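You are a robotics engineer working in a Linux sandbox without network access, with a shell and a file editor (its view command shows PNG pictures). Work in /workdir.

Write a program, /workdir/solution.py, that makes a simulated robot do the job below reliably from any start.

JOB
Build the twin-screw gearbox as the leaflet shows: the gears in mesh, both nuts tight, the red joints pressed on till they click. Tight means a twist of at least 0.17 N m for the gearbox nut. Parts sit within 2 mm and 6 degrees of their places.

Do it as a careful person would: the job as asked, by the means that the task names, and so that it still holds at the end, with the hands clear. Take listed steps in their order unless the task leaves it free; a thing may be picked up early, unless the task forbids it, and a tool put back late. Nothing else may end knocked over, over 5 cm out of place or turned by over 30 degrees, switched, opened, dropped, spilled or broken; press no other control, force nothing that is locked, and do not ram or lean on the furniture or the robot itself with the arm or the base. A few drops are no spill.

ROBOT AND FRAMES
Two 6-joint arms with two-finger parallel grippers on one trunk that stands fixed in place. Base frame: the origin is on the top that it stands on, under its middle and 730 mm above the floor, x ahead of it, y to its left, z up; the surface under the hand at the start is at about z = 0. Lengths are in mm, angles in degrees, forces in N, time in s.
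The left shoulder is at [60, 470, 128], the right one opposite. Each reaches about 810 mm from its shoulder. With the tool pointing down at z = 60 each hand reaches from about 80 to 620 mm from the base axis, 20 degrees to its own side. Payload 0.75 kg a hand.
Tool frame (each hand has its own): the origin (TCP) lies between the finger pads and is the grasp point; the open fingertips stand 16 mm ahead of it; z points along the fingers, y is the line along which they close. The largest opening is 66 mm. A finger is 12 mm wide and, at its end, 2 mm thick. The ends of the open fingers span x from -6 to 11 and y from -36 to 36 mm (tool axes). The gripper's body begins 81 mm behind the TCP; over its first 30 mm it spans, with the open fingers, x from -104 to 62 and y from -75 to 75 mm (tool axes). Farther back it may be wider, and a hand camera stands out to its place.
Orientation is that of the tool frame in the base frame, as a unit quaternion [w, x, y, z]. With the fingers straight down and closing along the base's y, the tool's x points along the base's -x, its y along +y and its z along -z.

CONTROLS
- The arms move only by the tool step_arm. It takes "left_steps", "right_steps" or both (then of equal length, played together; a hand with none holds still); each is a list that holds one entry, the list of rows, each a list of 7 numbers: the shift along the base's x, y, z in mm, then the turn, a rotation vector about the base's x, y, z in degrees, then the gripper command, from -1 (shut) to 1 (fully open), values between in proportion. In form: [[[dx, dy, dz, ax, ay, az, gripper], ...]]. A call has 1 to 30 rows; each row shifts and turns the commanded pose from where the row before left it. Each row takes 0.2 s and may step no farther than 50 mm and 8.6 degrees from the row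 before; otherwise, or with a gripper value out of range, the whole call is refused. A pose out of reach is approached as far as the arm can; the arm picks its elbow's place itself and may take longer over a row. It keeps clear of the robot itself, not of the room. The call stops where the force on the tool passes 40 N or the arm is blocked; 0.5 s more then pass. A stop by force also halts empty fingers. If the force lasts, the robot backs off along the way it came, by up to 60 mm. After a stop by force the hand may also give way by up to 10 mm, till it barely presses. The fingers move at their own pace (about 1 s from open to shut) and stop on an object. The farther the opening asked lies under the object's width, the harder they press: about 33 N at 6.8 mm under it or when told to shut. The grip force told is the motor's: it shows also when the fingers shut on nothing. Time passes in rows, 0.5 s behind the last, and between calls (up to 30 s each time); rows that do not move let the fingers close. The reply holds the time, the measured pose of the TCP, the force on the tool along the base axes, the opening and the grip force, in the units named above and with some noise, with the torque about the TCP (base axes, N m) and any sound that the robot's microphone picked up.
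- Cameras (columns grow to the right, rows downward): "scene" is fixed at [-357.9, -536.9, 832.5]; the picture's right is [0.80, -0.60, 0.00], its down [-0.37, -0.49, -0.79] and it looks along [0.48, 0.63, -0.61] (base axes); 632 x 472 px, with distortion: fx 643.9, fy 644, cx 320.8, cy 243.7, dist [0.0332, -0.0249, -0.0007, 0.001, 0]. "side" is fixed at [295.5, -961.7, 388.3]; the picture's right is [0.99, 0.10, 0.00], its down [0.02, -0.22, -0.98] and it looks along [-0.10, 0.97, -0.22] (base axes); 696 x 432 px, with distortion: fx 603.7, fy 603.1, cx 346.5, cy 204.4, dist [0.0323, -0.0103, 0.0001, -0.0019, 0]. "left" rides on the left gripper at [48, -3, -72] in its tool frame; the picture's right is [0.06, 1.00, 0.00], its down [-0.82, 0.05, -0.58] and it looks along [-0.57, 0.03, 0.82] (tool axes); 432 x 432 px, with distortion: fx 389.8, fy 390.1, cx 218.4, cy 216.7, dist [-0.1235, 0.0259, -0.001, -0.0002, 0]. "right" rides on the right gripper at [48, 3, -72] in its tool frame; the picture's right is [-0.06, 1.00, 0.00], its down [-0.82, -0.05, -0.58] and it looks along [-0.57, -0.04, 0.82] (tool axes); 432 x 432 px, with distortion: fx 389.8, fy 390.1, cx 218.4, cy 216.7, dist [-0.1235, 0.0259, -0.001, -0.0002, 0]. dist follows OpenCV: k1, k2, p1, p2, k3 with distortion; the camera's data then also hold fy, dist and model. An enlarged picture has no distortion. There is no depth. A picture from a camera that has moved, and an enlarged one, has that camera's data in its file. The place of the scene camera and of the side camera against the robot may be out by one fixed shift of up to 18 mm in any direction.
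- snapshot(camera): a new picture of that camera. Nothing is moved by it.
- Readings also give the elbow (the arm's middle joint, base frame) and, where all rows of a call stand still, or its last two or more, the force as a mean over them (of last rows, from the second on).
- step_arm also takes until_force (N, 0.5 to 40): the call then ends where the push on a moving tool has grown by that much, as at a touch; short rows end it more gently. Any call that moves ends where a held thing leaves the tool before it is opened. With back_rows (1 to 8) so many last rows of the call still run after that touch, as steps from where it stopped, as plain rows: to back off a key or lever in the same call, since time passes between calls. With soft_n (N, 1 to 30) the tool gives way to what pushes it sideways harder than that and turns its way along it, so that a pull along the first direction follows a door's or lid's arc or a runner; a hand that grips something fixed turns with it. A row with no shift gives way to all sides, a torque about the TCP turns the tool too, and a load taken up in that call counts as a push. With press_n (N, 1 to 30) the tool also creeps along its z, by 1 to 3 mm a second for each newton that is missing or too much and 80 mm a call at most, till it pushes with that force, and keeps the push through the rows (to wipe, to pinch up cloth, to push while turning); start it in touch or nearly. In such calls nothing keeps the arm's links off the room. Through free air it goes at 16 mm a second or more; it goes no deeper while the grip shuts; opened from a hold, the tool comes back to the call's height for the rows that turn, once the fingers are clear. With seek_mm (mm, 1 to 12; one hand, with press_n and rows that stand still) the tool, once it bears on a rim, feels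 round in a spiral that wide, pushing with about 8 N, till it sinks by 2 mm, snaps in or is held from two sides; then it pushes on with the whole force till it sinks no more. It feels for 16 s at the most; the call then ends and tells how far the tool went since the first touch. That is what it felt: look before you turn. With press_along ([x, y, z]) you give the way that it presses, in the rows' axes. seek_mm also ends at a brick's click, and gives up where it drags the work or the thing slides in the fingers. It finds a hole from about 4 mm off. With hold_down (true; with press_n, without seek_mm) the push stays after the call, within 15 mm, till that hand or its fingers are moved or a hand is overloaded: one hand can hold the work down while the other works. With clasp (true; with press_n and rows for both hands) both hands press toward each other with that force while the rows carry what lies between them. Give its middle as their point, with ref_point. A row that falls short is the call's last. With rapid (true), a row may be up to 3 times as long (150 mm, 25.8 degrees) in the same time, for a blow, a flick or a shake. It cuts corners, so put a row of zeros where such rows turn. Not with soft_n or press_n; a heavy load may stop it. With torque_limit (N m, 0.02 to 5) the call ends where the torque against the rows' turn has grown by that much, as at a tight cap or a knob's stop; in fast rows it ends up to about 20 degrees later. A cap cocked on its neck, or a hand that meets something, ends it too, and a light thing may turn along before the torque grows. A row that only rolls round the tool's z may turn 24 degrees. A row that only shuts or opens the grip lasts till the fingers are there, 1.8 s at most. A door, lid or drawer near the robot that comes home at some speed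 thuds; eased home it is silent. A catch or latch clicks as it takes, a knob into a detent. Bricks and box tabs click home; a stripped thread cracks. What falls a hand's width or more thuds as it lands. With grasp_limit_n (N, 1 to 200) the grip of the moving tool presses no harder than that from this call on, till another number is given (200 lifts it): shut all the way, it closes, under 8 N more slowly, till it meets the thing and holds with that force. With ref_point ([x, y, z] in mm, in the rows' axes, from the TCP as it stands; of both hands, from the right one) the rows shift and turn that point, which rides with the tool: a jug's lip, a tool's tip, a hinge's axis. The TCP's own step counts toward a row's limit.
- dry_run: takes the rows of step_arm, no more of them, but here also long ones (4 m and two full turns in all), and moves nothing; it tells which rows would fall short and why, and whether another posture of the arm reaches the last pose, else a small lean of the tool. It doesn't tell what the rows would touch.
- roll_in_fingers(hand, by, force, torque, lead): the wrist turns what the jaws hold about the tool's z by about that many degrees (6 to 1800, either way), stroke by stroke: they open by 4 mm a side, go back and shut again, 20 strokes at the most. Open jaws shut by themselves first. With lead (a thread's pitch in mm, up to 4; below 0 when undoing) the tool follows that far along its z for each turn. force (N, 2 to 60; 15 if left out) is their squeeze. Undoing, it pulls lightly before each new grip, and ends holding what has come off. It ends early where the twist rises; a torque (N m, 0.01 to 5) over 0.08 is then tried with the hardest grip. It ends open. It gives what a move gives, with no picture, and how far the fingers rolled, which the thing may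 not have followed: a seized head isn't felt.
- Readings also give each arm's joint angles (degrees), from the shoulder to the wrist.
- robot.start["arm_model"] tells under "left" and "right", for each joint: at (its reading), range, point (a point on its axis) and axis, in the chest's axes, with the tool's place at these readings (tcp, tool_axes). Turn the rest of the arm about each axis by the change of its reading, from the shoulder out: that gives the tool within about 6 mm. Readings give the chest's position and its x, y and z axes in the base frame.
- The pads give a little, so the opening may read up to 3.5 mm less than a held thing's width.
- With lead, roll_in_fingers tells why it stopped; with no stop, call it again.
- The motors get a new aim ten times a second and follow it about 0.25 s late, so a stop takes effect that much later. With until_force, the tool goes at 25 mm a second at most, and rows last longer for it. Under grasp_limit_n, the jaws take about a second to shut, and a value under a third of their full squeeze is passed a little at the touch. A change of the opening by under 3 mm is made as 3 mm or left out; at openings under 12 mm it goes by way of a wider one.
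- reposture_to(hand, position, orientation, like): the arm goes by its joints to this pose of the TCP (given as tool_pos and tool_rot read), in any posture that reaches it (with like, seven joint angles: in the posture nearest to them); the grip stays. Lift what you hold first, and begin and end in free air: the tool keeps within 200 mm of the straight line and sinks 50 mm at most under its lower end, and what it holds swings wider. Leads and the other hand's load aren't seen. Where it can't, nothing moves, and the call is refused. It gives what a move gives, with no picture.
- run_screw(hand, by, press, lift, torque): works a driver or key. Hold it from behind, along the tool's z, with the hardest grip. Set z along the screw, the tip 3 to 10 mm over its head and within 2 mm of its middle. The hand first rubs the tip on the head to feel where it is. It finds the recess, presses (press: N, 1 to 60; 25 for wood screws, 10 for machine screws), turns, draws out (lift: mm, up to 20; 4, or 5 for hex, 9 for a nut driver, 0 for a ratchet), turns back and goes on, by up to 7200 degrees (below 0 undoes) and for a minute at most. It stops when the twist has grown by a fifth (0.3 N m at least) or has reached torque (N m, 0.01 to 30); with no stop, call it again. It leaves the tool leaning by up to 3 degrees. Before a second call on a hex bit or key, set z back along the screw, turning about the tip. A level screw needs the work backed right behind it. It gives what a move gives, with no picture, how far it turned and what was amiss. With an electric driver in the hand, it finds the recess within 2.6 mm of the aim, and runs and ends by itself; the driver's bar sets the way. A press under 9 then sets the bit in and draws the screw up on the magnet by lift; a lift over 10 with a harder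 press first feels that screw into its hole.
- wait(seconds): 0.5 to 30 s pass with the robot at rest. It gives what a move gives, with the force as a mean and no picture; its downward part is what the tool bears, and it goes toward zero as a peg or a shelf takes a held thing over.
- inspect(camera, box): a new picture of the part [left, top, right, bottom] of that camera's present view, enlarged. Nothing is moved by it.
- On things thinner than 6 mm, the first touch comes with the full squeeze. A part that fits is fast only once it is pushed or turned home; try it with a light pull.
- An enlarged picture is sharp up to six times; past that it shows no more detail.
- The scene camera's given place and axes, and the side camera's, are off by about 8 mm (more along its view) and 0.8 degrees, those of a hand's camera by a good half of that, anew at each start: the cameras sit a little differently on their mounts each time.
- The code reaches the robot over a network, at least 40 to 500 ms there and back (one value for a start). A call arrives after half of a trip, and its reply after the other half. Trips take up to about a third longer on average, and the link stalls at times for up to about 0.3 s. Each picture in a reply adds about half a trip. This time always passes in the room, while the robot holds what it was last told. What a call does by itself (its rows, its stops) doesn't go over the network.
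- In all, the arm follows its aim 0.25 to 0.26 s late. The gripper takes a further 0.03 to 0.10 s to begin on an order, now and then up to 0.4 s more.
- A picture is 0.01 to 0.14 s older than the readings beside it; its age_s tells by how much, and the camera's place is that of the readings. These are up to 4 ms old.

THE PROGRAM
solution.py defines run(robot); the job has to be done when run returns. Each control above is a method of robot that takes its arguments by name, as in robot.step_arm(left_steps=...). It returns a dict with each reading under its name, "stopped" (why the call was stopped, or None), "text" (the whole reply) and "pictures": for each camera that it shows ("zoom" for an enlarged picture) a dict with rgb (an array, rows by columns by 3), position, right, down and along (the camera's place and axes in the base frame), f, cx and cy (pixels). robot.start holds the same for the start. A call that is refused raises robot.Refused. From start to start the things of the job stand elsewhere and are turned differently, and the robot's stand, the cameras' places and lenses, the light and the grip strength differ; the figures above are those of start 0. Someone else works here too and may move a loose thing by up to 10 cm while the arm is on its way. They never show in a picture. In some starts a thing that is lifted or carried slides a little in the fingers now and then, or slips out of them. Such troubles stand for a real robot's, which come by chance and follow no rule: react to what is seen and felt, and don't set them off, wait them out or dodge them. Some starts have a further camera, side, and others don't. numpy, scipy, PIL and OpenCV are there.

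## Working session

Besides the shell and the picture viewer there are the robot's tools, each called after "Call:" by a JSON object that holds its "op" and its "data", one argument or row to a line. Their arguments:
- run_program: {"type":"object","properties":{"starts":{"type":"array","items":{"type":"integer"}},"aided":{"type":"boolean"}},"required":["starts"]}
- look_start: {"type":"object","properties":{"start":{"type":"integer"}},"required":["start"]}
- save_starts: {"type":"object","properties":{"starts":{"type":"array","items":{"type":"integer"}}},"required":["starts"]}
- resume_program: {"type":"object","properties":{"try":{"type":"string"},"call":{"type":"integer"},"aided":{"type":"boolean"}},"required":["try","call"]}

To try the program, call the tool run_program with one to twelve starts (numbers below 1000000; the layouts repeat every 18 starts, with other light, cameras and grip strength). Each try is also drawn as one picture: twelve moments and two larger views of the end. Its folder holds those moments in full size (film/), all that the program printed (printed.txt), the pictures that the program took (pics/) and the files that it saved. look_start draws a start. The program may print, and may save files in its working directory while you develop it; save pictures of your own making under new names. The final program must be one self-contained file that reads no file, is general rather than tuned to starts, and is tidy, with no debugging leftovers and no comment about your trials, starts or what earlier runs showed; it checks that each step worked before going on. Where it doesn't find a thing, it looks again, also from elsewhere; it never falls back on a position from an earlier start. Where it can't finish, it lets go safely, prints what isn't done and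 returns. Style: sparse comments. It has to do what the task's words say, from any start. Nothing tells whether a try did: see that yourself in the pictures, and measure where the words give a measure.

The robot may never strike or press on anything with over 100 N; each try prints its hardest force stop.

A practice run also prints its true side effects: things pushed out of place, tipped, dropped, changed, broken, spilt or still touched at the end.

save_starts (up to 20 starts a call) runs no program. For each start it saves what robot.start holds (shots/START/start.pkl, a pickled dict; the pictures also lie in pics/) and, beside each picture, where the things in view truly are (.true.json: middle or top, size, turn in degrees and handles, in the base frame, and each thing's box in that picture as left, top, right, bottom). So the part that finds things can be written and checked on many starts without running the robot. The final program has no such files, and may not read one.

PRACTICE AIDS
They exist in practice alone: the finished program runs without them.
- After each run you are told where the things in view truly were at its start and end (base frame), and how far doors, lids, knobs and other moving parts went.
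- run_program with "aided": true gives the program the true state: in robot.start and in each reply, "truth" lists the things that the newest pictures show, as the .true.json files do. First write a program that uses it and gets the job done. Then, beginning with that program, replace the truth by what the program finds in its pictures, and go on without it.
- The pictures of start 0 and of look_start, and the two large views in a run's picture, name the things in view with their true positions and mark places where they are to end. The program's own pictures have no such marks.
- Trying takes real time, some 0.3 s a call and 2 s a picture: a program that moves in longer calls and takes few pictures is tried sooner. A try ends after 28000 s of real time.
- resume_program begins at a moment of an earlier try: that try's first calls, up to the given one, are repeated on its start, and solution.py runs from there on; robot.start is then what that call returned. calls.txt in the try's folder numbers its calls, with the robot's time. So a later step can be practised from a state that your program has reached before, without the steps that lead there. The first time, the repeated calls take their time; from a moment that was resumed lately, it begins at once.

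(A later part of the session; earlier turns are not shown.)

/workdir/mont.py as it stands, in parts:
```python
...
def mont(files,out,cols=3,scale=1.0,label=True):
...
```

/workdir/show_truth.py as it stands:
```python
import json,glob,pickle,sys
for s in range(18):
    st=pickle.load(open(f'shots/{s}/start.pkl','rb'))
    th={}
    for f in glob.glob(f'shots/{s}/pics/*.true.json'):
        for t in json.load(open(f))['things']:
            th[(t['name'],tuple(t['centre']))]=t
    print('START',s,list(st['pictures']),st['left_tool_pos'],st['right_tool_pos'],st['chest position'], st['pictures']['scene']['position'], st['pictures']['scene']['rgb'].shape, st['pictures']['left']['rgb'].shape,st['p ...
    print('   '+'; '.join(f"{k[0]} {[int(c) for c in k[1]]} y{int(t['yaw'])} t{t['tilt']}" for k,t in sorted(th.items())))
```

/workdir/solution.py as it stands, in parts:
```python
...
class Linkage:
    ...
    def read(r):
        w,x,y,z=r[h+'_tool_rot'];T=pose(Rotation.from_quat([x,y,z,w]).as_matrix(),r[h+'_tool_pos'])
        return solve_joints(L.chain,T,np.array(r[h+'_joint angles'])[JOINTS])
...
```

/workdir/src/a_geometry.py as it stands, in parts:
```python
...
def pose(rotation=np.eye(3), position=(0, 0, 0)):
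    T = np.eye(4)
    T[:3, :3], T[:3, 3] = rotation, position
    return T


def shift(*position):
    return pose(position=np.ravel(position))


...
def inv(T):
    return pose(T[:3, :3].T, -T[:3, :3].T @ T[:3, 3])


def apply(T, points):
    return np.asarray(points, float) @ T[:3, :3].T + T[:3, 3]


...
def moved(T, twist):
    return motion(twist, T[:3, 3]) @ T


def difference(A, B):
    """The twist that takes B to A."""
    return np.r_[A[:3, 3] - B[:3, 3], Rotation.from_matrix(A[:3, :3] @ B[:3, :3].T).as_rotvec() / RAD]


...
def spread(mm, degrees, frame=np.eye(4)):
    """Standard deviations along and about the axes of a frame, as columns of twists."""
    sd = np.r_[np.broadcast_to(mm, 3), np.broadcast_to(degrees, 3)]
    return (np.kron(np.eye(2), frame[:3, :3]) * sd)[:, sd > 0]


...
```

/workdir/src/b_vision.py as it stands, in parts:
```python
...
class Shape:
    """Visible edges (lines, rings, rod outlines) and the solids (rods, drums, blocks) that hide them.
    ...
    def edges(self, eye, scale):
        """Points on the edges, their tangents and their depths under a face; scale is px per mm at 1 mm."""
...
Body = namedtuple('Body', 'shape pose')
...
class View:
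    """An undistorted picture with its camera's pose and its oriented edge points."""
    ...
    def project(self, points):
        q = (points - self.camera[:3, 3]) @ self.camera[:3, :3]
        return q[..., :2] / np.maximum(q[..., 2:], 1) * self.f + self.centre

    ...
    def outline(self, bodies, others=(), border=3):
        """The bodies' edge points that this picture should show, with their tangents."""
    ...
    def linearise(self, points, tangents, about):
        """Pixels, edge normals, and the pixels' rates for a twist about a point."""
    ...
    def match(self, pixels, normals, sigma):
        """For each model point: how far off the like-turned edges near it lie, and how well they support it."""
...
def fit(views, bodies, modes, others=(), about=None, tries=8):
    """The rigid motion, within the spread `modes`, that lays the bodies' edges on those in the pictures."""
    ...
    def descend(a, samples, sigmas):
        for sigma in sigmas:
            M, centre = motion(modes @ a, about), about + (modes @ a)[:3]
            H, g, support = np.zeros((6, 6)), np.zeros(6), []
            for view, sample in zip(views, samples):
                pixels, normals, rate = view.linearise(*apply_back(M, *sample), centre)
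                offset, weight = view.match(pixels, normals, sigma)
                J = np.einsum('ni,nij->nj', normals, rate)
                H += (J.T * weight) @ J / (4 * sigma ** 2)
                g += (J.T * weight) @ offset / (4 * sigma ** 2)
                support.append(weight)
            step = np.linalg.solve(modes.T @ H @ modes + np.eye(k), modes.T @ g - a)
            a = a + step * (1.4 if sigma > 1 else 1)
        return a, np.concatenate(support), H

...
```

```bash
cd /workdir; ls runs/006_start0/pics runs/003_start0/pics | head -80; cat mont.py; python3 - <<'E'
import pickle
st=pickle.load(open('shots/0/start.pkl','rb'))
for k,v in st['pictures'].items(): print(k,{a:b for a,b in v.items() if a!='rgb'})
print([k for k in st.keys()])
E
python3 show_truth.py | head -60
```

```text
runs/003_start0/pics:
000_left.json
000_left.png
000_right.json
000_right.png
000_scene.json
000_scene.png
000_side.json
000_side.png
006_left.json
006_left.png
058_left.json
058_left.png
059_zoom.json
059_zoom.png
062_left.json
062_left.png
065_zoom.json
065_zoom.png
067_left.json
067_left.png
068_zoom.json
068_zoom.png
071_zoom.json
071_zoom.png
073_zoom.json
073_zoom.png
076_zoom.json
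076_zoom.png
081_zoom.json
081_zoom.png
083_left.json
083_left.png

runs/006_start0/pics:
000_left.json
000_left.png
000_right.json
000_right.png
000_scene.json
000_scene.png
000_side.json
000_side.png
006_zoom.json
006_zoom.png
007_zoom.json
007_zoom.png
008_zoom.json
008_zoom.png
009_zoom.json
009_zoom.png
012_zoom.json
012_zoom.png
014_zoom.json
014_zoom.png
015_zoom.json
015_zoom.png
018_zoom.json
018_zoom.png
019_zoom.json
019_zoom.png
021_zoom.json
021_zoom.png
027_zoom.json
027_zoom.png
028_zoom.json
028_zoom.png
033_zoom.json
033_zoom.png
034_zoom.json
034_zoom.png
039_zoom.json
039_zoom.png
040_zoom.json
040_zoom.png
045_zoom.json
045_zoom.png
046_zoom.json
046_zoom.png
051_zoom.json
import sys
from PIL import Image, ImageDraw
def mont(files,out,cols=3,scale=1.0,label=True):
    ims=[Image.open(f).convert('RGB') if isinstance(f,str) else f for f in files]
    if scale!=1: ims=[i.resize((int(i.width*scale),int(i.height*scale)),Image.LANCZOS) for i in ims]
    w=max(i.width for i in ims);h=max(i.height for i in ims)
    rows=(len(ims)+cols-1)//cols
    W=Image.new('RGB',(w*cols,h*rows))
    d=ImageDraw.Draw(W)
    for k,i in enumerate(ims):
        W.paste(i,(w*(k%cols),h*(k//cols)))
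        if label and isinstance(files[k],str): d.text((w*(k%cols)+3,h*(k//cols)+3),files[k].split('/')[-1][:-4],fill=(255,255,0))
    W.save(out)
if __name__=='__main__':
    mont(sys.argv[4:],sys.argv[1],int(sys.argv[2]),float(sys.argv[3]))
scene {'position': array([-357.9, -536.9,  832.5]), 'right': array([ 0.8001, -0.5999,  0.    ]), 'down': array([-0.3661, -0.4883, -0.7921]), 'along': array([ 0.4752,  0.6338, -0.6103]), 'f': 643.9, 'cx': 320.8, 'cy': 243.7, 'fy': 644.0, 'dist': array([ 0.0332, -0.0249, -0.0007,  0.001 ,  0.    ]), 'model': 'radial', 'age_s': 0.087}
right {'position': array([ 254.4, -467.7,  397.3]), 'right': array([ 0.0605,  0.9982, -0.0033]), 'down': array([ 0.8248, -0.048 ,  0.5633]), 'along': array([ 0.5621, -0.0369, -0.8262]), 'f': 389.8, 'cx': 218.4, 'cy': 216.7, 'fy': 390.1, 'dist': array([-0.1235,  0.0259, -0.001 , -0.0002,  0.    ]), 'model': 'radial', 'age_s': 0.07}
left {'position': array([249.2, 423.7, 427.8]), 'right': array([-0.0591,  0.9982,  0.0022]), 'down': array([0.8244, 0.0476, 0.564 ]), 'along': array([ 0.5629,  0.0351, -0.8257]), 'f': 389.8, 'cx': 218.4, 'cy': 216.7, 'fy': 390.1, 'dist': array([-0.1235,  0.0259, -0.001 , -0.0002,  0.    ]), 'model': 'radial', 'age_s': 0.066}
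side {'position': array([ 295.5, -961.7,  388.3]), 'right': array([0.9946, 0.1037, 0.    ]), 'down': array([ 0.0229, -0.2195, -0.9753]), 'along': array([-0.1012,  0.9701, -0.2207]), 'f': 603.7, 'cx': 346.5, 'cy': 204.4, 'fy': 603.1, 'dist': array([ 0.0323, -0.0103,  0.0001, -0.0019,  0.    ]), 'model': 'radial', 'age_s': 0.081}
['stopped', 'text', 'clock', 'left_tool_pos', 'left_tool_rot', 'left_contact_force', 'left_ft_torque', 'left_gripper_width', 'left_finger_force', 'left_joint angles', 'left_elbow', 'right_tool_pos', 'right_tool_rot', 'right_contact_force', 'right_ft_torque', 'right_gripper_width', 'right_finger_force', 'right_joint angles', 'right_elbow', 'chest position', 'chest axes', 'pictures', 'arm_model']
START 0 ['scene', 'right', 'left', 'side'] [295.4, 426.6, 355.4] [300.7, -470.1, 324.9] [0.1, 0.0, 128.0] [-357.9 -536.9  832.5] (472, 632, 3) (432, 432, 3) 389.8
   bearing bar [434, 206, 17] y-99 t0; bronze bush [151, 178, 8] y-98 t0; bronze bush [178, 369, 8] y-99 t0; bronze bush [341, 140, 8] y62 t0; bronze bush [403, -59, 8] y109 t0; drive joint [151, -124, 8] y-24 t90; drive joint [211, 142, 8] y-110 t90; gearbox nut [191, 6, 7] y-36 t0; gearbox nut [381, 62, 7] y-121 t0; large gear [7, 318, 32] y69 t0; large gear [396, 375, 32] y-164 t0; pump nut [270, -295, 96] y-90 t0; small gear [174, 299, 6] y-115 t0; small gear [224, 231, 6] y165 t0; spacer sleeve [70, 117, 14] y-158 t0; spacer sleeve [367, 233, 14] y-91 t0
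START 1 ['scene', 'right', 'left', 'side'] [408.7, 398.2, 266.1] [284.1, -49.5, 264.4] [-0.1, -0.2, 127.9] [ 466.6 -504.2  629.2] (472, 632, 3) (432, 432, 3) 389.8
   bearing bar [424, 156, 17] y-84 t0; bronze bush [23, 254, 8] y-171 t0; bronze bush [221, -2, 8] y-154 t0; bronze bush [249, -139, 8] y26 t0; bronze bush [265, -80, 8] y167 t0; drive joint [176, -6, 8] y141 t90; drive joint [433, -41, 8] y-109 t90; gearbox nut [200, 218, 7] y161 t0; gearbox nut [380, -33, 7] y-172 t0; large gear [341, 453, 32] y-178 t0; large gear [395, 312, 32] y149 t0; pump nut [270, -205, 96] y-90 t0; small gear [193, 456, 6] y-70 t0; small gear [371, 37, 6] y-50 t0; spacer sleeve [360, 185, 14] y-112 t0; spacer sleeve [435, 454, 14] y56 t0
START 2 ['scene', 'right', 'left', 'side'] [327.0, 260.9, 266.3] [286.6, -33.1, 264.2] [0.2, 0.1, 128.1] [-212.  -447.1  588. ] (472, 632, 3) (432, 432, 3) 389.8
   bearing bar [394, 127, 17] y-84 t0; bronze bush [130, 310, 8] y51 t0; bronze bush [173, -132, 8] y120 t0; bronze bush [246, -27, 8] y112 t0; bronze bush [294, -100, 8] y151 t0; drive joint [170, -66, 8] y19 t90; drive joint [314, 291, 8] y-85 t90; gearbox nut [119, -57, 7] y-112 t0; gearbox nut [327, -27, 7] y169 t0; large gear [169, 25, 32] y-22 t0; large gear [291, 185, 32] y-138 t0; pump nut [220, -205, 96] y-90 t0; small gear [83, 176, 6] y57 t0; small gear [135, 207, 6] y104 t0; spacer sleeve [352, 325, 14] y-152 t0; spacer sleeve [393, 346, 14] y-111 t0
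START 3 ['scene', 'right', 'left', 'side'] [312.3, 165.5, 265.1] [338.8, -99.8, 264.0] [0.0, 0.0, 128.0] [ 100.2 -407.8  831.4] (472, 632, 3) (432, 432, 3) 389.8
   bearing bar [375, 39, 17] y-93 t0; bronze bush [141, 60, 8] y99 t0; bronze bush [336, -175, 8] y-101 t0; bronze bush [379, -142, 8] y-10 t0; bronze bush [412, 190, 8] y151 t0; drive joint [96, -2, 8] y50 t90; drive joint [234, -66, 7] y-133 t90; gearbox nut [177, -188, 7] y77 t0; gearbox nut [177, -79, 7] y-139 t0; large gear [202, 412, 32] y20 t0; large gear [344, 282, 32] y73 t0; pump nut [220, -255, 96] y-90 t0; small gear [88, 160, 6] y120 t0; small gear [131, 273, 6] y-56 t0; spacer sleeve [298, 11, 14] y7 t0; spacer sleeve [307, 109, 14] y-43 t0
START 4 ['scene', 'right', 'left', 'side'] [341.3, 240.4, 265.2] [279.0, -75.6, 290.2] [-0.0, 0.1, 128.0] [ 390.9 -551.2  618.3] (472, 632, 3) (432, 432, 3) 389.8
   bearing bar [465, 88, 17] y-90 t0; bronze bush [208, 46, 8] y-175 t0; bronze bush [410, 130, 8] y33 t0; bronze bush [425, -39, 8] y142 t0; bronze bush [466, -79, 8] y-163 t0; drive joint [118, -4, 8] y-53 t90; drive joint [177, 2, 8] y5 t90; gear holder [340, 285, 10] y-90 t0; gearbox nut [252, -12, 7] y24 t0; gearbox nut [320, -119, 7] y-103 t0; large gear [259, 312, 32] y-177 t0; large gear [522, 373, 32] y-153 t0; small gear [187, 170, 6] y-147 t0; small gear [278, 80, 6] y15 t0; spacer sleeve [207, 113, 14] y-50 t0; spacer sleeve [425, 16, 14] y123 t0
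START 5 ['scene', 'right', 'left', 'side'] [361.0, 305.4, 265.6] [300.5, -469.4, 325.3] [-0.0, 0.1, 128.0] [ -93.2 -600.3  826.6] (472, 632, 3) (432, 432, 3) 389.8
   bearing bar [461, 143, 17] y-84 t0; bronze bush [267, 154, 8] y-108 t0; bronze bush [321, -184, 8] y-14 t0; bronze bush [401, 207, 8] y173 t0; bronze bush [421, 4, 8] y-21 t0; drive joint [199, -82, 8] y139 t90; drive joint [274, 109, 8] y-124 t90; gear holder [340, 285, 10] y-90 t0; gearbox nut [222, -130, 7] y-135 t0; gearbox nut [434, -59, 7] y-177 t0; large gear [114, 346, 32] y-60 t0; large gear [317, 431, 32] y-134 t0; small gear [217, 250, 6] y-127 t0; small gear [253, 15, 6] y66 t0; spacer sleeve [221, 182, 14] y15 t0; spacer sleeve [547, 375, 14] y-70 t0
START 6 ['scene', 'right', 'left', 'side'] [308.0, 173.3, 265.1] [284.2, -51.6, 264.1] [0.0, 0.1, 128.0] [ 609.5 -259.8  853.1] (472, 632, 3) (432, 432, 3) 389.8
   bearing bar [459, 48, 17] y-83 t0; bronze bush [266, 21, 8] y-7 t0; bronze bush [312, -87, 8] y-3 t0; bronze bush [346, -122, 8] y-77 t0; bronze bush [430, 175, 8] y118 t0; drive joint [198, 44, 8] y56 t90; drive joint [479, -130, 8] y27 t90; gearbox nut [231, 203, 7] y37 t0; gearbox nut [271, -159, 7] y12 t0; large gear [89, 247, 32] y3 t0; large gear [369, 379, 27] y111 t36; pump nut [320, -255, 96] y-90 t0; small gear [262, 151, 6] y71 t0; small gear [432, 216, 6] y103 t0; spacer sleeve [211, 148, 14] y-178 t0; spacer sleeve [457, 269, 14] y-111 t0
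START 7 ['scene', 'right', 'left', 'side'] [288.6, 303.0, 333.8] [300.6, -469.9, 324.7] [-0.2, -0.0, 128.0] [-126.6 -397.1  956.7] (472, 632, 3) (432, 432, 3) 389.8
   bearing bar [465, 54, 17] y-91 t0; bronze bush [201, 31, 8] y89 t0; bronze bush [248, 56, 8] y-107 t0; bronze bush [400, 243, 8] y70 t0; bronze bush [450, -72, 8] y-165 t0; drive joint [225, 230, 8] y126 t90; drive joint [486, -134, 8] y65 t90; gearbox nut [138, 53, 7] y83 t0; gearbox nut [405, 36, 7] y117 t0; large gear [408, 303, 32] y71 t0; large gear [489, 213, 32] y76 t0; pump nut [320, -345, 96] y-90 t0; small gear [258, 157, 6] y105 t0; small gear [337, 412, 6] y179 t0; spacer sleeve [429, 368, 14] y155 t0; spacer sleeve [506, 330, 14] y155 t0
START 8 ['scene', 'right', 'left', 'side'] [313.5, 277.1, 265.8] [300.5, -469.7, 325.3] [0.0, -0.1, 128.0] [-161.1 -530.7  922.1] (472, 632, 3) (432, 432, 3) 389.8
   bar rest [326, 240, 7] y-95 t0; bearing bar [324, 220, 17] y-95 t0; bronze bush [81, 264, 8] y131 t0; bronze bush [90, -83, 8] y74 t0; bronze bush [302, 404, 8] y53 t0; bronze bush [339, -73, 8] y-69 t0; drive joint [197, -117, 8] y-168 t90; drive joint [372, -19, 8] y145 t90; gearbox nut [95, -9, 7] y56 t0; gearbox nut [127, 109, 7] y65 t0; large gear [-41, 254, 32] y-174 t0; large gear [174, 326, 27] y-72 t36; small gear [258, 478, 6] y-48 t0; small gear [405, 380, 6] y-146 t0; spacer sleeve [164, 175, 14] y-3 t0; spacer sleeve [237, 433, 14] y98 t0
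START 9 ['scene', 'right', 'left', 'side'] [290.3, 402.6, 350.7] [300.5, -470.2, 324.7] [-0.1, 0.0, 128.0] [ -81.6 -449.8  948.4] (472, 632, 3) (432, 432, 3) 389.8
   bearing bar [472, 76, 17] y-82 t0; bronze bush [166, 95, 8] y-20 t0; bronze bush [187, 293, 8] y3 t0; bronze bush [389, -106, 8] y33 t0; bronze bush [466, 225, 8] y-170 t0; drive joint [255, -163, 8] y125 t90; drive joint [404, 56, 8] y13 t90; gearbox nut [395, 122, 7] y-178 t0; gearbox nut [424, -205, 7] y-148 t0; large gear [238, 160, 32] y-108 t0; large gear [353, 438, 32] y104 t0; pump nut [320, -345, 96] y-90 t0; small gear [150, 333, 6] y-144 t0; small gear [413, 232, 6] y-46 t0; spacer sleeve [222, 240, 14] y121 t0; spacer sleeve [471, 354, 14] y-98 t0
START 10 ['scene', 'right', 'left', 'side'] [282.2, 213.5, 302.6] [282.3, -62.5, 264.6] [-0.1, 0.1, 128.2] [ 661.6 -218.3  835.6] (472, 632, 3) (432, 432, 3) 389.8
   bearing bar [462, 92, 17] y-102 t0; bronze bush [88, 174, 8] y174 t0; bronze bush [242, -77, 8] y153 t0; bronze bush [390, 188, 8] y-51 t0; bronze bush [420, -54, 8] y131 t0; drive joint [236, 145, 8] y36 t90; drive joint [415, -150, 8] y111 t90; gearbox nut [147, -8, 7] y-142 t0; gearbox nut [177, 107, 7] y-11 t0; large gear [313, 413, 32] y49 t0; large gear [321, 191, 27] y-156 t36; pump nut [320, -255, 96] y-90 t0; small gear [429, 285, 6] y165 t0; small gear [473, 335, 6] y13 t0; spacer sleeve [444, 222, 14] y-40 t0; spacer sleeve [498, 231, 14] y-22 t0
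START 11 ['scene', 'right', 'left', 'side'] [259.5, 361.5, 370.4] [300.9, -470.2, 325.2] [0.0, 0.1, 128.0] [-344.  -521.2  799.5] (472, 632, 3) (432, 432, 3) 389.8
   bearing bar [453, 72, 17] y-98 t0; bronze bush [111, 97, 8] y-121 t0; bronze bush [231, -72, 8] y-62 t0; bronze bush [263, -14, 8] y5 t0; bronze bush [450, -93, 8] y99 t0; drive joint [305, 183, 8] y-146 t90; drive joint [395, 105, 8] y73 t90; gearbox nut [247, 59, 7] y167 t0; gearbox nut [424, -183, 7] y-79 t0; large gear [237, 162, 32] y-122 t0; large gear [412, 352, 32] y-34 t0; pump nut [320, -345, 96] y-90 t0; small gear [218, -9, 6] y62 t0; small gear [418, 207, 6] y3 t0; spacer sleeve [145, 230, 14] y98 t0; spacer sleeve [230, 240, 14] y83 t0
START 12 ['scene', 'right', 'left', 'side'] [363.6, 327.2, 292.8] [285.3, -42.8, 264.0] [0.0, -0.0, 128.0] [-157.5  466.3  902.2] (472, 632, 3) (432, 432, 3) 389.8
   bearing bar [434, 84, 17] y-88 t0; bronze bush [167, 292, 8] y69 t0; bronze bush [243, 171, 8] y167 t0; bronze bush [430, 324, 8] y-122 t0; bronze bush [480, 9, 8] y-106 t0; drive joint [183, 143, 8] y13 t90; drive joint [445, -77, 8] y-119 t90; gearbox nut [156, -79, 7] y67 t0; gearbox nut [452, -141, 7] y68 t0; large gear [64, 156, 32] y-63 t0; large gear [352, -103, 32] y67 t0; pump nut [320, -255, 96] y-90 t0; small gear [406, 231, 6] y24 t0; small gear [508, 413, 6] y160 t0; spacer sleeve [149, 101, 14] y101 t0; spacer sleeve [272, 77, 14] y108 t0
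START 13 ['scene', 'right', 'left', 'side'] [318.3, 405.8, 308.5] [300.7, -469.8, 324.5] [0.1, 0.0, 127.9] [-159.3 -571.   824.8] (472, 632, 3) (432, 432, 3) 389.8
   bearing bar [453, 203, 17] y-93 t0; bronze bush [134, 45, 8] y-125 t0; bronze bush [410, -96, 8] y-168 t0; bronze bush [485, 401, 8] y-20 t0; bronze bush [504, 113, 8] y158 t0; drive joint [434, 56, 8] y-29 t90; drive joint [509, 58, 8] y90 t90; gearbox nut [249, 62, 7] y30 t0; gearbox nut [449, -159, 7] y-93 t0; large gear [146, 135, 32] y62 t0; large gear [363, 482, 32] y17 t0; pump nut [320, -295, 96] y-90 t0; small gear [212, 141, 6] y163 t0; small gear [383, 230, 6] y-144 t0; spacer sleeve [170, 210, 14] y130 t0; spacer sleeve [221, 265, 14] y-50 t0
START 14 ['scene', 'right', 'left', 'side'] [318.3, 315.1, 332.1] [300.7, -470.3, 324.9] [-0.0, 0.0, 127.8] [-179.  -511.5  895.2] (472, 632, 3) (432, 432, 3) 389.8
   bearing bar [477, -24, 17] y-83 t0; bronze bush [92, -75, 8] y-12 t0; bronze bush [311, -174, 8] y-127 t0; bronze bush [405, 67, 8] y75 t0; bronze bush [508, 201, 8] y-121 t0; drive joint [195, 55, 8] y138 t90; drive joint [259, 121, 8] y3 t90; gearbox nut [260, 13, 7] y11 t0; gearbox nut [285, 68, 7] y-35 t0; large gear [142, 252, 32] y171 t0; large gear [488, 345, 32] y-27 t0; pump nut [320, -345, 96] y-90 t0; small gear [252, 361, 6] y-34 t0; small gear [425, 212, 6] y-147 t0; spacer sleeve [76, 182, 14] y-117 t0; spacer sleeve [286, 424, 14] y157 t0
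START 15 ['scene', 'right', 'left', 'side'] [365.1, 444.5, 291.3] [301.0, -470.6, 325.1] [0.1, 0.0, 128.0] [ -74.  -564.7  875.6] (472, 632, 3) (432, 432, 3) 389.8
   bearing bar [489, 138, 17] y-100 t0; bronze bush [163, 27, 8] y30 t0; bronze bush [398, 198, 8] y-28 t0; bronze bush [422, 16, 8] y136 t0; bronze bush [453, 270, 8] y-17 t0; drive joint [110, 40, 8] y-86 t90; drive joint [224, -49, 8] y97 t90; gearbox nut [220, 37, 7] y52 t0; gearbox nut [473, -43, 7] y-50 t0; large gear [174, 384, 32] y130 t0; large gear [393, 92, 32] y15 t0; pump nut [320, -345, 96] y-90 t0; small gear [94, 139, 6] y16 t0; small gear [456, 325, 6] y-23 t0; spacer sleeve [120, 304, 14] y-54 t0; spacer sleeve [516, 291, 14] y130 t0
START 16 ['scene', 'right', 'left', 'side'] [287.7, 392.9, 327.0] [300.7, -470.2, 324.7] [0.2, 0.1, 128.0] [ -72.7 -453.5 1016.6] (472, 632, 3) (432, 432, 3) 389.8
   beacon mast [372, -607, 31] y-90 t0; bearing bar [430, 217, 17] y-91 t0; bronze bush [220, 391, 8] y-128 t0; bronze bush [238, 165, 8] y53 t0; bronze bush [386, 127, 8] y-120 t0; bronze bush [482, 318, 8] y87 t0; drive joint [234, 36, 8] y100 t90; drive joint [318, 86, 8] y86 t90; gearbox nut [231, 243, 7] y135 t0; gearbox nut [430, 52, 7] y-19 t0; large gear [164, 586, 32] y74 t0; large gear [493, 598, 32] y-84 t0; small gear [207, 495, 6] y87 t0; small gear [470, 463, 6] y116 t0; spacer sleeve [211, 310, 14] y-149 t0; spacer sleeve [260, 367, 14] y-125 t0
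START 17 ['scene', 'right', 'left', 'side'] [279.1, 217.5, 302.1] [287.9, -28.7, 266.3] [-0.1, 0.0, 128.0] [  83.5 -406.1  884.5] (472, 632, 3) (432, 432, 3) 389.8
   bearing bar [460, 90, 17] y-90 t0; bronze bush [139, 86, 8] y-59 t0; bronze bush [253, 68, 8] y-41 t0; bronze bush [262, 169, 8] y-53 t0; bronze bush [528, -56, 8] y69 t0; drive joint [324, -116, 8] y-168 t90; drive joint [337, -66, 7] y-74 t90; gearbox nut [401, 145, 7] y78 t0; gearbox nut [459, -209, 7] y-156 t0; large gear [262, 239, 32] y-59 t0; large gear [509, 397, 32] y-126 t0; pump nut [320, -255, 96] y-90 t0; small gear [147, 34, 6] y8 t0; small gear [204, 60, 6] y-89 t0; spacer sleeve [195, 323, 14] y-94 t0; spacer sleeve [487, -52, 14] y-27 t0
```

```bash
cd /workdir; python3 mont.py pics/m.png 2 1 runs/006_start0/pics/006_zoom.png runs/006_start0/pics/007_zoom.png runs/006_start0/pics/008_zoom.png runs/006_start0/pics/009_zoom.png; python3 mont.py pics/m2.png 4 0.7 shots/{1,2,3,4,5,6,7,8}/pics/000_left.png shots/{1,2,3,4}/pics/000_right.png; cat runs/006_start0/pics/00[6789]_zoom.json | tr -d ' \n'
```

```text
{"position":[295.5,-961.7,388.3],"right":[0.9946,0.1037,0.0],"down":[0.0229,-0.2195,-0.9753],"along":[-0.1012,0.9701,-0.2207],"f":2183.4,"cx":125.5,"cy":384.9,"age_s":0.071}{"position":[295.5,-961.7,388.3],"right":[0.9946,0.1037,0.0],"down":[0.0229,-0.2195,-0.9753],"along":[-0.1012,0.9701,-0.2207],"f":983.3,"cx":246.3,"cy":332.0,"age_s":0.095}{"position":[248.4,4.7,284.6],"right":[-0.007,0.9932,0.1162],"down":[0.8212,-0.0606,0.5674],"along":[0.5706,0.0993,-0.8152],"f":1087.6,"cx":640.6,"cy":346.9,"age_s":0.074}{"position":[248.3,4.7,284.6],"right":[-0.007,0.9932,0.1161],"down":[0.8212,-0.0606,0.5674],"along":[0.5707,0.0993,-0.8151],"f":1090.7,"cx":-195.8,"cy":347.1,"age_s":0.068}
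```

View /workdir/pics/m.png

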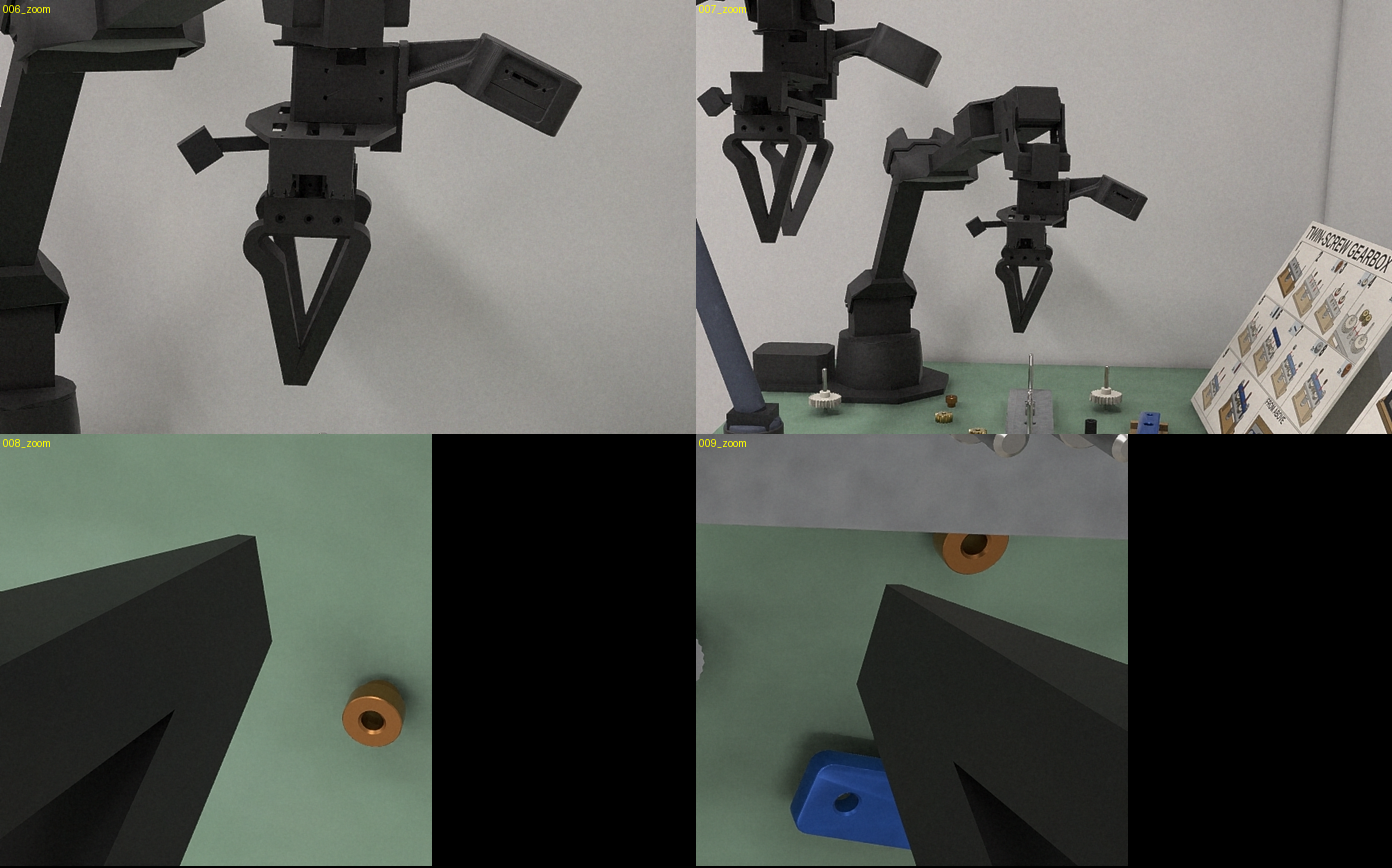

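View /workdir/pics/m2.png

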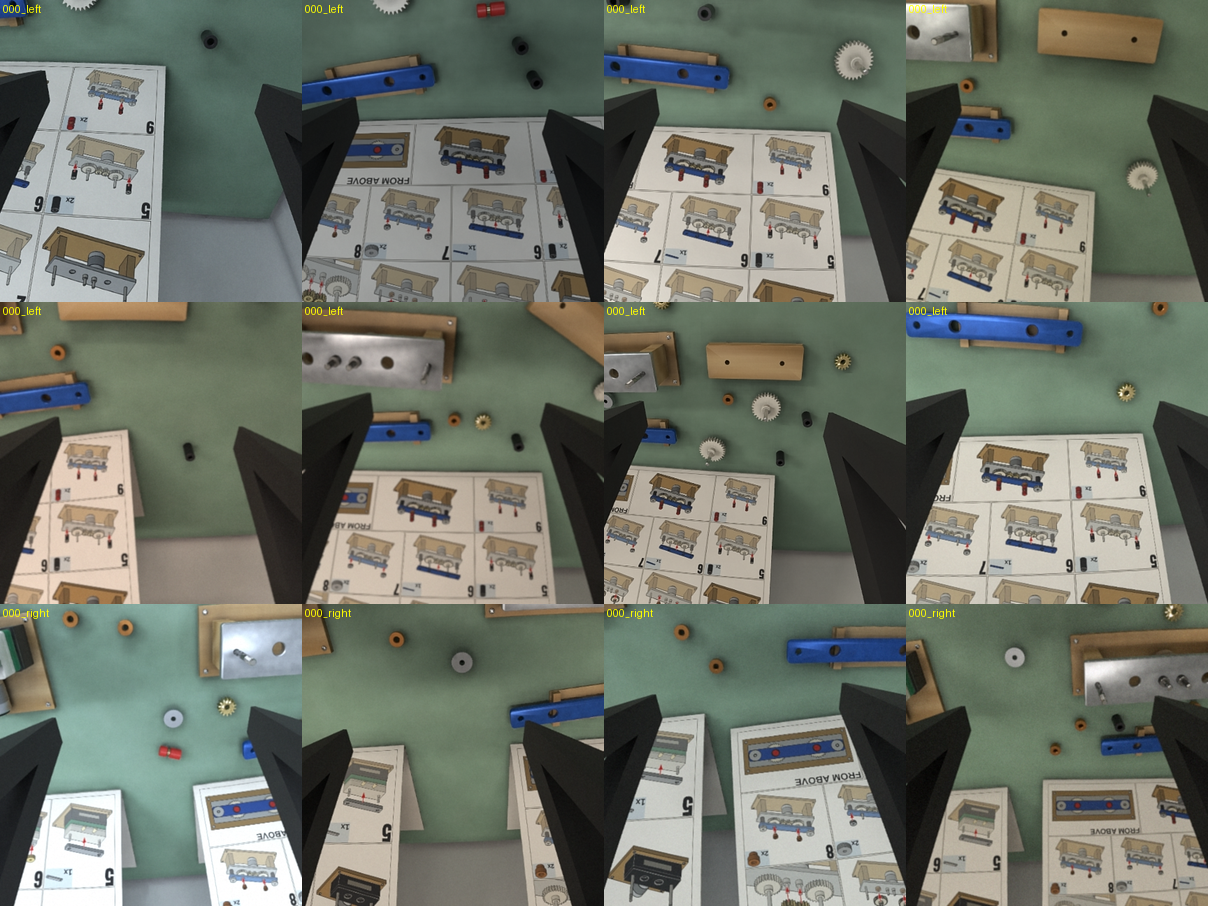

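```bash
cd /workdir; grep -n "def base" -A28 v0.py | head -60; python3 mont.py pics/m.png 4 0.9 runs/003_start0/pics/0{59,65,68,71,73,76,81}_zoom.png runs/003_start0/pics/062_left.png; ls runs/004_start0/pics | head -20
```

```text
44:def base(g,eye):
45-    E=[];L,W,H=g['L'],g['W'],g['H']
46-    for s in (-1,1):
47-        E.append(seg([s*W,-L+4,H],[s*W,L-4,H],40));E.append(seg([-W+4,s*L,H],[W-4,s*L,H],14))
48-        E.append(circle([0,s*g['hy'],H],g['hr']))
49-        c=np.array([0,s*g['py']]);E.append(circle([*c,g['cz']],g['cr'],16));E.append(circle([*c,g['pz']],g['pr']-.5,10))
50-        E+=sil(c,g['cr'],H,g['cz'],eye,3)+sil(c,g['pr'],g['cz'],g['pz']-1,eye,5)
51-        c=np.array([0,s*g['sy']]);E.append(circle([*c,g['sz']],g['sr']-.5,10));E+=sil(c,g['sr'],H,g['sz']-15,eye,12);E.append(circle([*c,H],g['sr'],10))
52-        E.append(seg([s*g['ww'],-g['wl']+4,g['wz']],[s*g['ww'],g['wl']-4,g['wz']],20));E.append(seg([-g['ww']+4,s*g['wl'],g['wz']],[g['ww']-4,s*g['wl'],g['wz']],8))
53-    P=np.vstack([e[0] for e in E]);T=np.vstack([e[1] for e in E]);I=np.concatenate([[k]*len(e[0]) for k,e in enumerate(E)])
54-    boxes=[([-W,-L,H-g['th']],[W,L,H]),([-22,-95,0],[22,-78,H-1]),([-22,78,0],[22,95,H-1])]
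55-    cyls=[(0,0,16,20,H-1)]
56-    for s in(-1,1): cyls+=[(0,s*g['py'],g['cr'],H-1,g['cz']),(0,s*g['py'],g['pr'],H,g['pz']),(0,s*g['sy'],g['sr'],H-1,g['sz'])]
57-    return P,T,I,~hidden(P,eye,boxes,cyls)
58-def move(v,x,c):
59-    R=Rot.from_rotvec(x[3:]).as_matrix(); v.t=c+R.T@(v.t-c-x[:3]); v.R=R.T@v.R
60-def normals(v,P,T):
61-    u=v.proj(P);t=v.proj(P+.1*T)-u;t/=np.linalg.norm(t,axis=1)[:,None]+1e-9
62-    return u,np.c_[-t[:,1],t[:,0]]
63-def fingers(v):
64-    m=(v.rgb.max(2)<62).astype(np.uint8);m=cv2.morphologyEx(m,cv2.MORPH_OPEN,np.ones((5,5)))
65-    n,l=cv2.connectedComponents(m);ids=set(l[250:,2])|set(l[250:,-3]);ids.discard(0)
66-    return cv2.dilate(np.isin(l,list(ids)).astype(np.uint8),np.ones((7,7)))>0
67-def coarse(v,P,T,c,sd,mask,rng):
68-    u,n=normals(v,P,T);mu=np.zeros(6);C=np.diag(np.array(sd)**2);h,w=mask.shape
69-    for sig in (6,5,4,3,3,2,2,1.5,1):
70-        J=v.tensor(sig);J[mask]=J[~mask].mean(0)
71-        X=rng.multivariate_normal(mu,C,1500)
72-        Q=np.einsum('kij,nj->kni',Rot.from_rotvec(X[:,3:]).as_matrix(),P-c)+c+X[:,None,:3]
000_left.json
000_left.png
000_right.json
000_right.png
000_scene.json
000_scene.png
000_side.json
000_side.png
003_zoom.json
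003_zoom.png
006_zoom.json
006_zoom.png
008_zoom.json
008_zoom.png
010_zoom.json
010_zoom.png
013_zoom.json
013_zoom.png
015_zoom.json
015_zoom.png
```

View /workdir/pics/m.png

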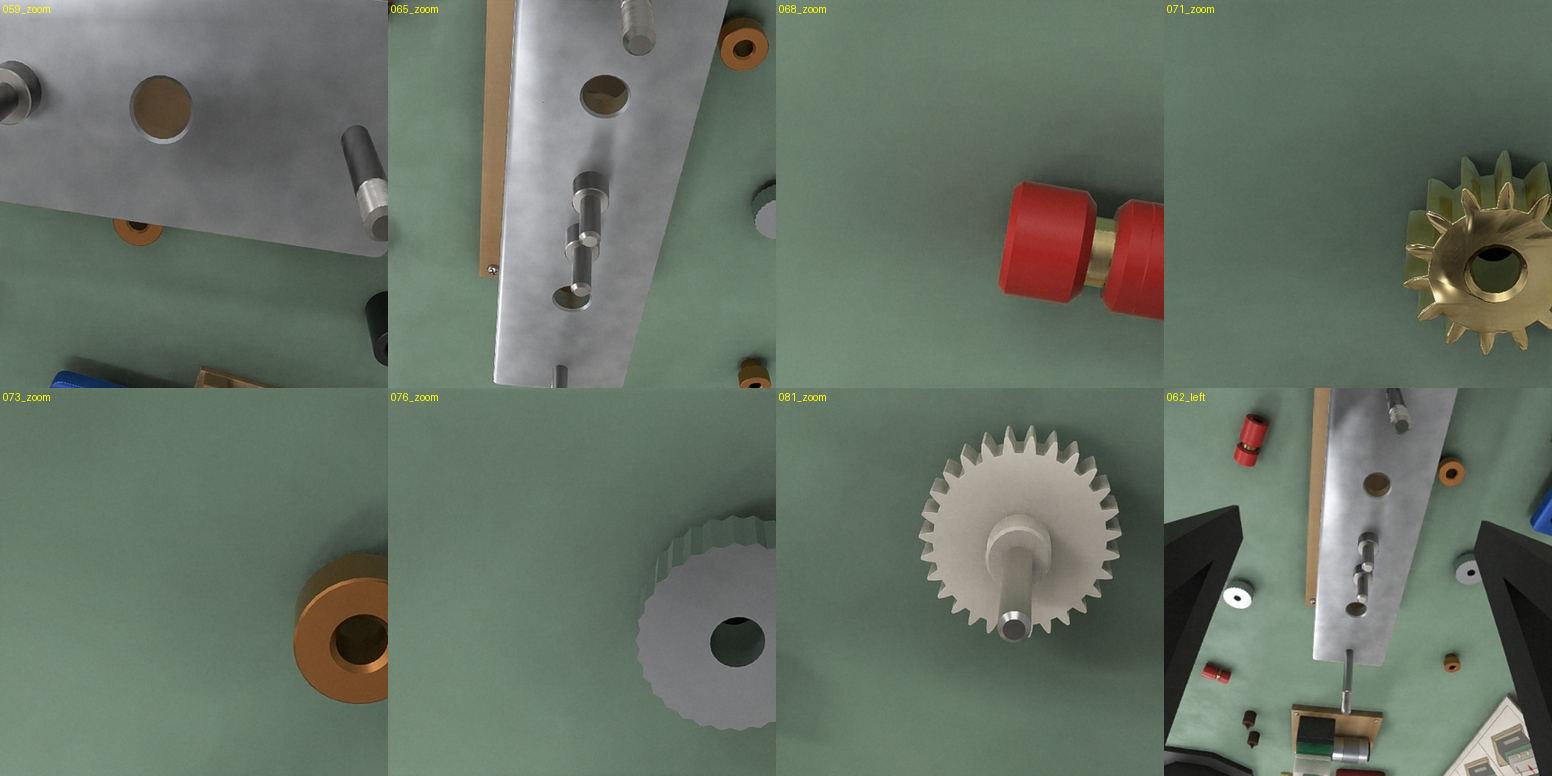

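```bash
cd /workdir; cat > dev.py <<'E'
import glob,pickle,os,sys,json
for _f in sorted(glob.glob('/workdir/src/*.py')): exec(compile(open(_f).read(),_f,'exec'))
from PIL import Image
from mont import mont
np.set_printoptions(precision=2,suppress=True,linewidth=200)
def cam_pose(p):
    l,_,r=np.linalg.svd(np.c_[p['right'],p['down'],p['along']]);return pose(l@r,p['position'])
def tool_pose(r,h):
    w,x,y,z=r[h+'_tool_rot'];return pose(Rotation.from_quat([x,y,z,w]).as_matrix(),r[h+'_tool_pos'])
def undist(p,k=.92):
    if 'dist' not in p: return p
    K=np.array([[p['f'],0,p['cx']],[0,p['fy'],p['cy']],[0,0,1]]);N=np.array([[p['f']*k,0,p['cx']],[0,p['f']*k,p['cy']],[0,0,1]])
    m=cv2.initUndistortRectifyMap(K,p['dist'],None,N,p['rgb'].shape[1::-1],cv2.CV_32FC1)
    q={a:b for a,b in p.items() if a!='dist'};q['f']=p['f']*k;q['rgb']=cv2.remap(p['rgb'],*m,cv2.INTER_CUBIC,borderMode=cv2.BORDER_REPLICATE);return q
def overlay(v,bodies,others=(),s=1,text='',col=(255,0,255),im=None):
    im=cv2.resize(v.rgb,None,fx=s,fy=s,interpolation=cv2.INTER_CUBIC) if im is None else np.array(im)
    if bodies:
        P,_=v.outline(bodies,others)
        for u in ((v.project(P)+.5)*s-.5).round().astype(int): im[u[1],u[0]]=col
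    if text: cv2.putText(im,text,(3,12),cv2.FONT_HERSHEY_SIMPLEX,.4,(255,255,0),1)
    return Image.fromarray(im)
def refine(make,p0,sd,cases,iters=6,sig=(3,2,1.4,1,1,.7)):
    """cases: dicts views, T, modes, arg, others. make(p,arg)->list of Body in frame T. Joint LS of shape params and poses."""
    keys=list(sd);p=dict(p0);k=len(keys)
    for c in cases: c.setdefault('a',np.zeros(c['modes'].shape[1]))
    for s in sig:
        A=np.diag([1/sd[q]**2 for q in keys]);b=np.array([(p0[q]-p[q])/sd[q]**2 for q in keys]);keep=[];sc=[]
        for c in cases:
            T=moved(c['T'],c['modes']@c['a']);m=c['modes'].shape[1];H=np.zeros((k+m,k+m));g=np.zeros(k+m)
            B=lambda p:[Body(sh,T@t) for sh,t in make(p,c.get('arg'))]
            for v in c['views']:
                P,Tn=v.outline(B(p),c.get('others',()))
                if len(P)<5: continue
                u,n,rate=v.linearise(P,Tn,T[:3,3]);off,w=v.match(u,n,s);sc.append(w.mean())
                cols=[]
                for q in keys:
                    e=sd[q]*.01;al=np.vstack([np.c_[apply(t,x[0]),x[1]@t[:3,:3].T] for sh,t in B({**p,q:p[q]+e}) for x in [sh.edges(apply(inv(t),v.camera[:3,3]),v.f/4)]])
                    d,i=cKDTree(np.c_[al[:,:3],al[:,3:]*3]).query(np.c_[P,Tn*3]);cols.append(((v.project(al[i,:3])-u)*n).sum(1)/e*(d<3*e*80)*(abs(((v.project(al[i,:3])-u)*n).sum(1))<e*80))
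                J=np.c_[np.array(cols).T,np.einsum('ni,nij->nj',n,rate)@c['modes']]
                H+=(J.T*w)@J/(4*s*s);g+=(J.T*w)@off/(4*s*s)
            Hm=np.linalg.inv(H[k:,k:]+np.eye(m));gm=g[k:]-c['a']
            A+=H[:k,:k]-H[:k,k:]@Hm@H[k:,:k];b+=g[:k]-H[:k,k:]@Hm@gm;keep.append((Hm,gm,H[k:,:k]))
        d=np.linalg.solve(A,b)
        for q,x in zip(keys,d): p[q]+=x
        for c,(Hm,gm,C) in zip(cases,keep): c['a']=c['a']+Hm@(gm-C@d)
    for c in cases: c['fit']=moved(c['T'],c['modes']@c['a'])
    print({q:'%.3f+-%.3f'%(p[q],e) for q,e in zip(keys,np.sqrt(np.diag(np.linalg.inv(A))))},'score %.2f'%np.mean(sc))
    return p
E
cat > t_fing.py <<'E'
from dev import *
import time
def make(p,w):
    out=[]
    for s in(-1,1):
        H=60;z=p['z']
        A,B,C=(p['xa'],0,z),(p['xb'],0,z),(p['xa'],s*p['t'],z)
        D=(p['xa']+p['ka']*H,s*p['k']*H,z-H);E=(p['xb']-p['kb']*H,s*p['k']*H,z-H);F=(D[0],s*(p['t']+p['ko']*H),z-H)
        out.append(Body(Shape(lines=[(A,B),(A,C),(B,E),(C,F),(A,D)]),shift(0,s*(w/2+p['g']),0)))
    return out
p0=dict(xa=9.05,xb=-.82,z=16.3,t=2,ka=.25,kb=.25,k=.02,ko=.2,g=0)
cases=[];ims=[]
for s in range(18):
    st=pickle.load(open(f'shots/{s}/start.pkl','rb'))
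    for h in('left','right'):
        pic=undist(st['pictures'][h]);v=View(pic,inv(tool_pose(st,h))@cam_pose(pic));w=st[h+'_gripper_width']
        m=spread(4,.4);t=time.time();f=fit([v],make(p0,w),m,about=np.zeros(3))
        a=np.linalg.lstsq(m,difference(f.motion,np.eye(4)),rcond=None)[0]
        cases.append(dict(views=[v],T=np.eye(4),modes=m,arg=w,a=a));print(s,h,w,'%.2f'%f.score,m@a,'%.2f'%(time.time()-t))
p=refine(make,p0,dict(xa=3,xb=3,z=3,t=1,ka=.1,kb=.1,k=.05,ko=.1),cases,sig=(4,4,3,3,2,2,1.4,1,1,.7))
print(np.array([c['modes']@c['a'] for c in cases]).std(0))
mont([overlay(c['views'][0],[Body(s,c['fit']@t) for s,t in make(p,c['arg'])]) for c in cases[:12]],'pics/m.png',4,.9)
pickle.dump((p,cases[0]['fit']),open('fing.pkl','wb'))
E
python3 t_fing.py
```

```text
0 left 65.9 0.60 [ 0.52 -0.34 -1.97 -0.08 -1.1   0.35] 0.16
0 right 65.9 0.51 [-0.64  2.62  3.34  0.32 -0.8   0.3 ] 0.15
1 left 65.9 0.40 [ 7.91  2.79  1.4   0.19 -0.28  0.49] 0.17
1 right 65.9 0.55 [-0.84 -0.71 -6.36 -0.62 -0.51 -0.3 ] 0.15
2 left 66.0 0.57 [-0.62 -0.95 -3.98  0.5  -0.36  0.69] 0.16
2 right 66.0 0.42 [-7.63 -7.94 -1.6  -0.08 -0.79 -0.14] 0.14
3 left 66.1 0.54 [ 0.94 -2.99  0.09 -0.33 -0.74  0.12] 0.17
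3 right 66.1 0.50 [ 4.96 -2.67  1.34 -0.55 -0.71 -0.18] 0.16
4 left 66.1 0.58 [ 4.28 -1.19 -2.98  0.77 -0.87  0.18] 0.14
4 right 66.1 0.53 [ 1.32 -0.13 -1.73 -0.58 -0.89 -0.27] 0.14
5 left 66.0 0.49 [-8.07 -0.98 -1.03  0.83 -0.91  0.2 ] 0.14
5 right 66.0 0.53 [-2.58 -3.08 -0.44 -0.51 -1.27 -0.07] 0.15
6 left 66.0 0.51 [-1.41  1.17  5.16  0.44 -0.82  0.07] 0.15
6 right 66.0 0.60 [ 5.24  3.67 -4.96 -0.6  -0.62 -0.56] 0.15
7 left 66.0 0.48 [-2.84 -7.45 -0.85  0.11 -1.1   0.41] 0.15
7 right 66.0 0.54 [ 1.86  0.84  0.75 -0.71 -0.77 -0.22] 0.14
8 left 66.0 0.62 [ 2.98  0.81 -2.81  0.1  -0.43  0.32] 0.15
8 right 66.0 0.52 [-0.93 -2.9   2.16 -0.49 -0.78 -0.19] 0.14
9 left 66.0 0.56 [-0.32 -0.36 -3.74  0.92 -0.69  0.5 ] 0.15
9 right 66.0 0.57 [ 2.3  -2.84 -1.08 -0.36 -0.83 -0.68] 0.16
10 left 66.0 0.55 [-4.67 -0.07  1.92  0.33 -1.12  0.31] 0.15
10 right 66.0 0.54 [ 3.03  4.07  0.9  -0.   -0.18  0.02] 0.15
11 left 65.9 0.49 [ 1.27  0.89  1.08  0.42 -0.84  0.31] 0.15
11 right 65.9 0.52 [-1.43 -4.77 -5.4  -0.22 -0.58 -0.48] 0.15
12 left 65.9 0.46 [-1.9   4.89  0.65  0.46 -0.51  0.29] 0.15
12 right 65.9 0.55 [ 0.54 -1.11  1.15 -0.19 -0.68 -0.3 ] 0.15
13 left 65.9 0.46 [-3.64 -6.1   1.62 -0.27 -1.05 -0.18] 0.14
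13 right 65.9 0.59 [ 3.39 -0.79 -4.4  -0.18 -0.55 -0.45] 0.14
14 left 66.0 0.52 [-8.18  4.54  0.49  0.37 -1.32  0.14] 0.14
14 right 66.0 0.57 [ 8.63 -2.77 -6.11 -0.11 -0.51 -0.1 ] 0.14
15 left 66.0 0.60 [ 2.34 -2.17 -0.99  0.32 -1.07 -0.39] 0.12
15 right 66.0 0.54 [ 0.87 -0.94 -0.61 -0.33 -0.86 -0.38] 0.15
16 left 65.9 0.54 [-3.17  4.37 -3.86 -0.04 -1.42  0.49] 0.18
16 right 65.9 0.34 [-5.13  0.01 -5.98 -0.67 -0.85  0.07] 0.13
17 left 66.0 0.58 [ 2.42 -0.14 -4.19 -0.14 -0.96 -0.15] 0.14
17 right 66.0 0.50 [-2.76  0.28 -3.18 -0.41 -1.05 -0.45] 0.15
{'xa': '9.643+-0.636', 'xb': '-0.583+-0.637', 'z': '15.706+-0.653', 't': '-1.671+-0.123', 'ka': '0.225+-0.001', 'kb': '0.083+-0.002', 'k': '-0.078+-0.002', 'ko': '0.331+-0.005'} score 0.42
[3.81 3.07 3.   0.2  0.17 0.32]
```

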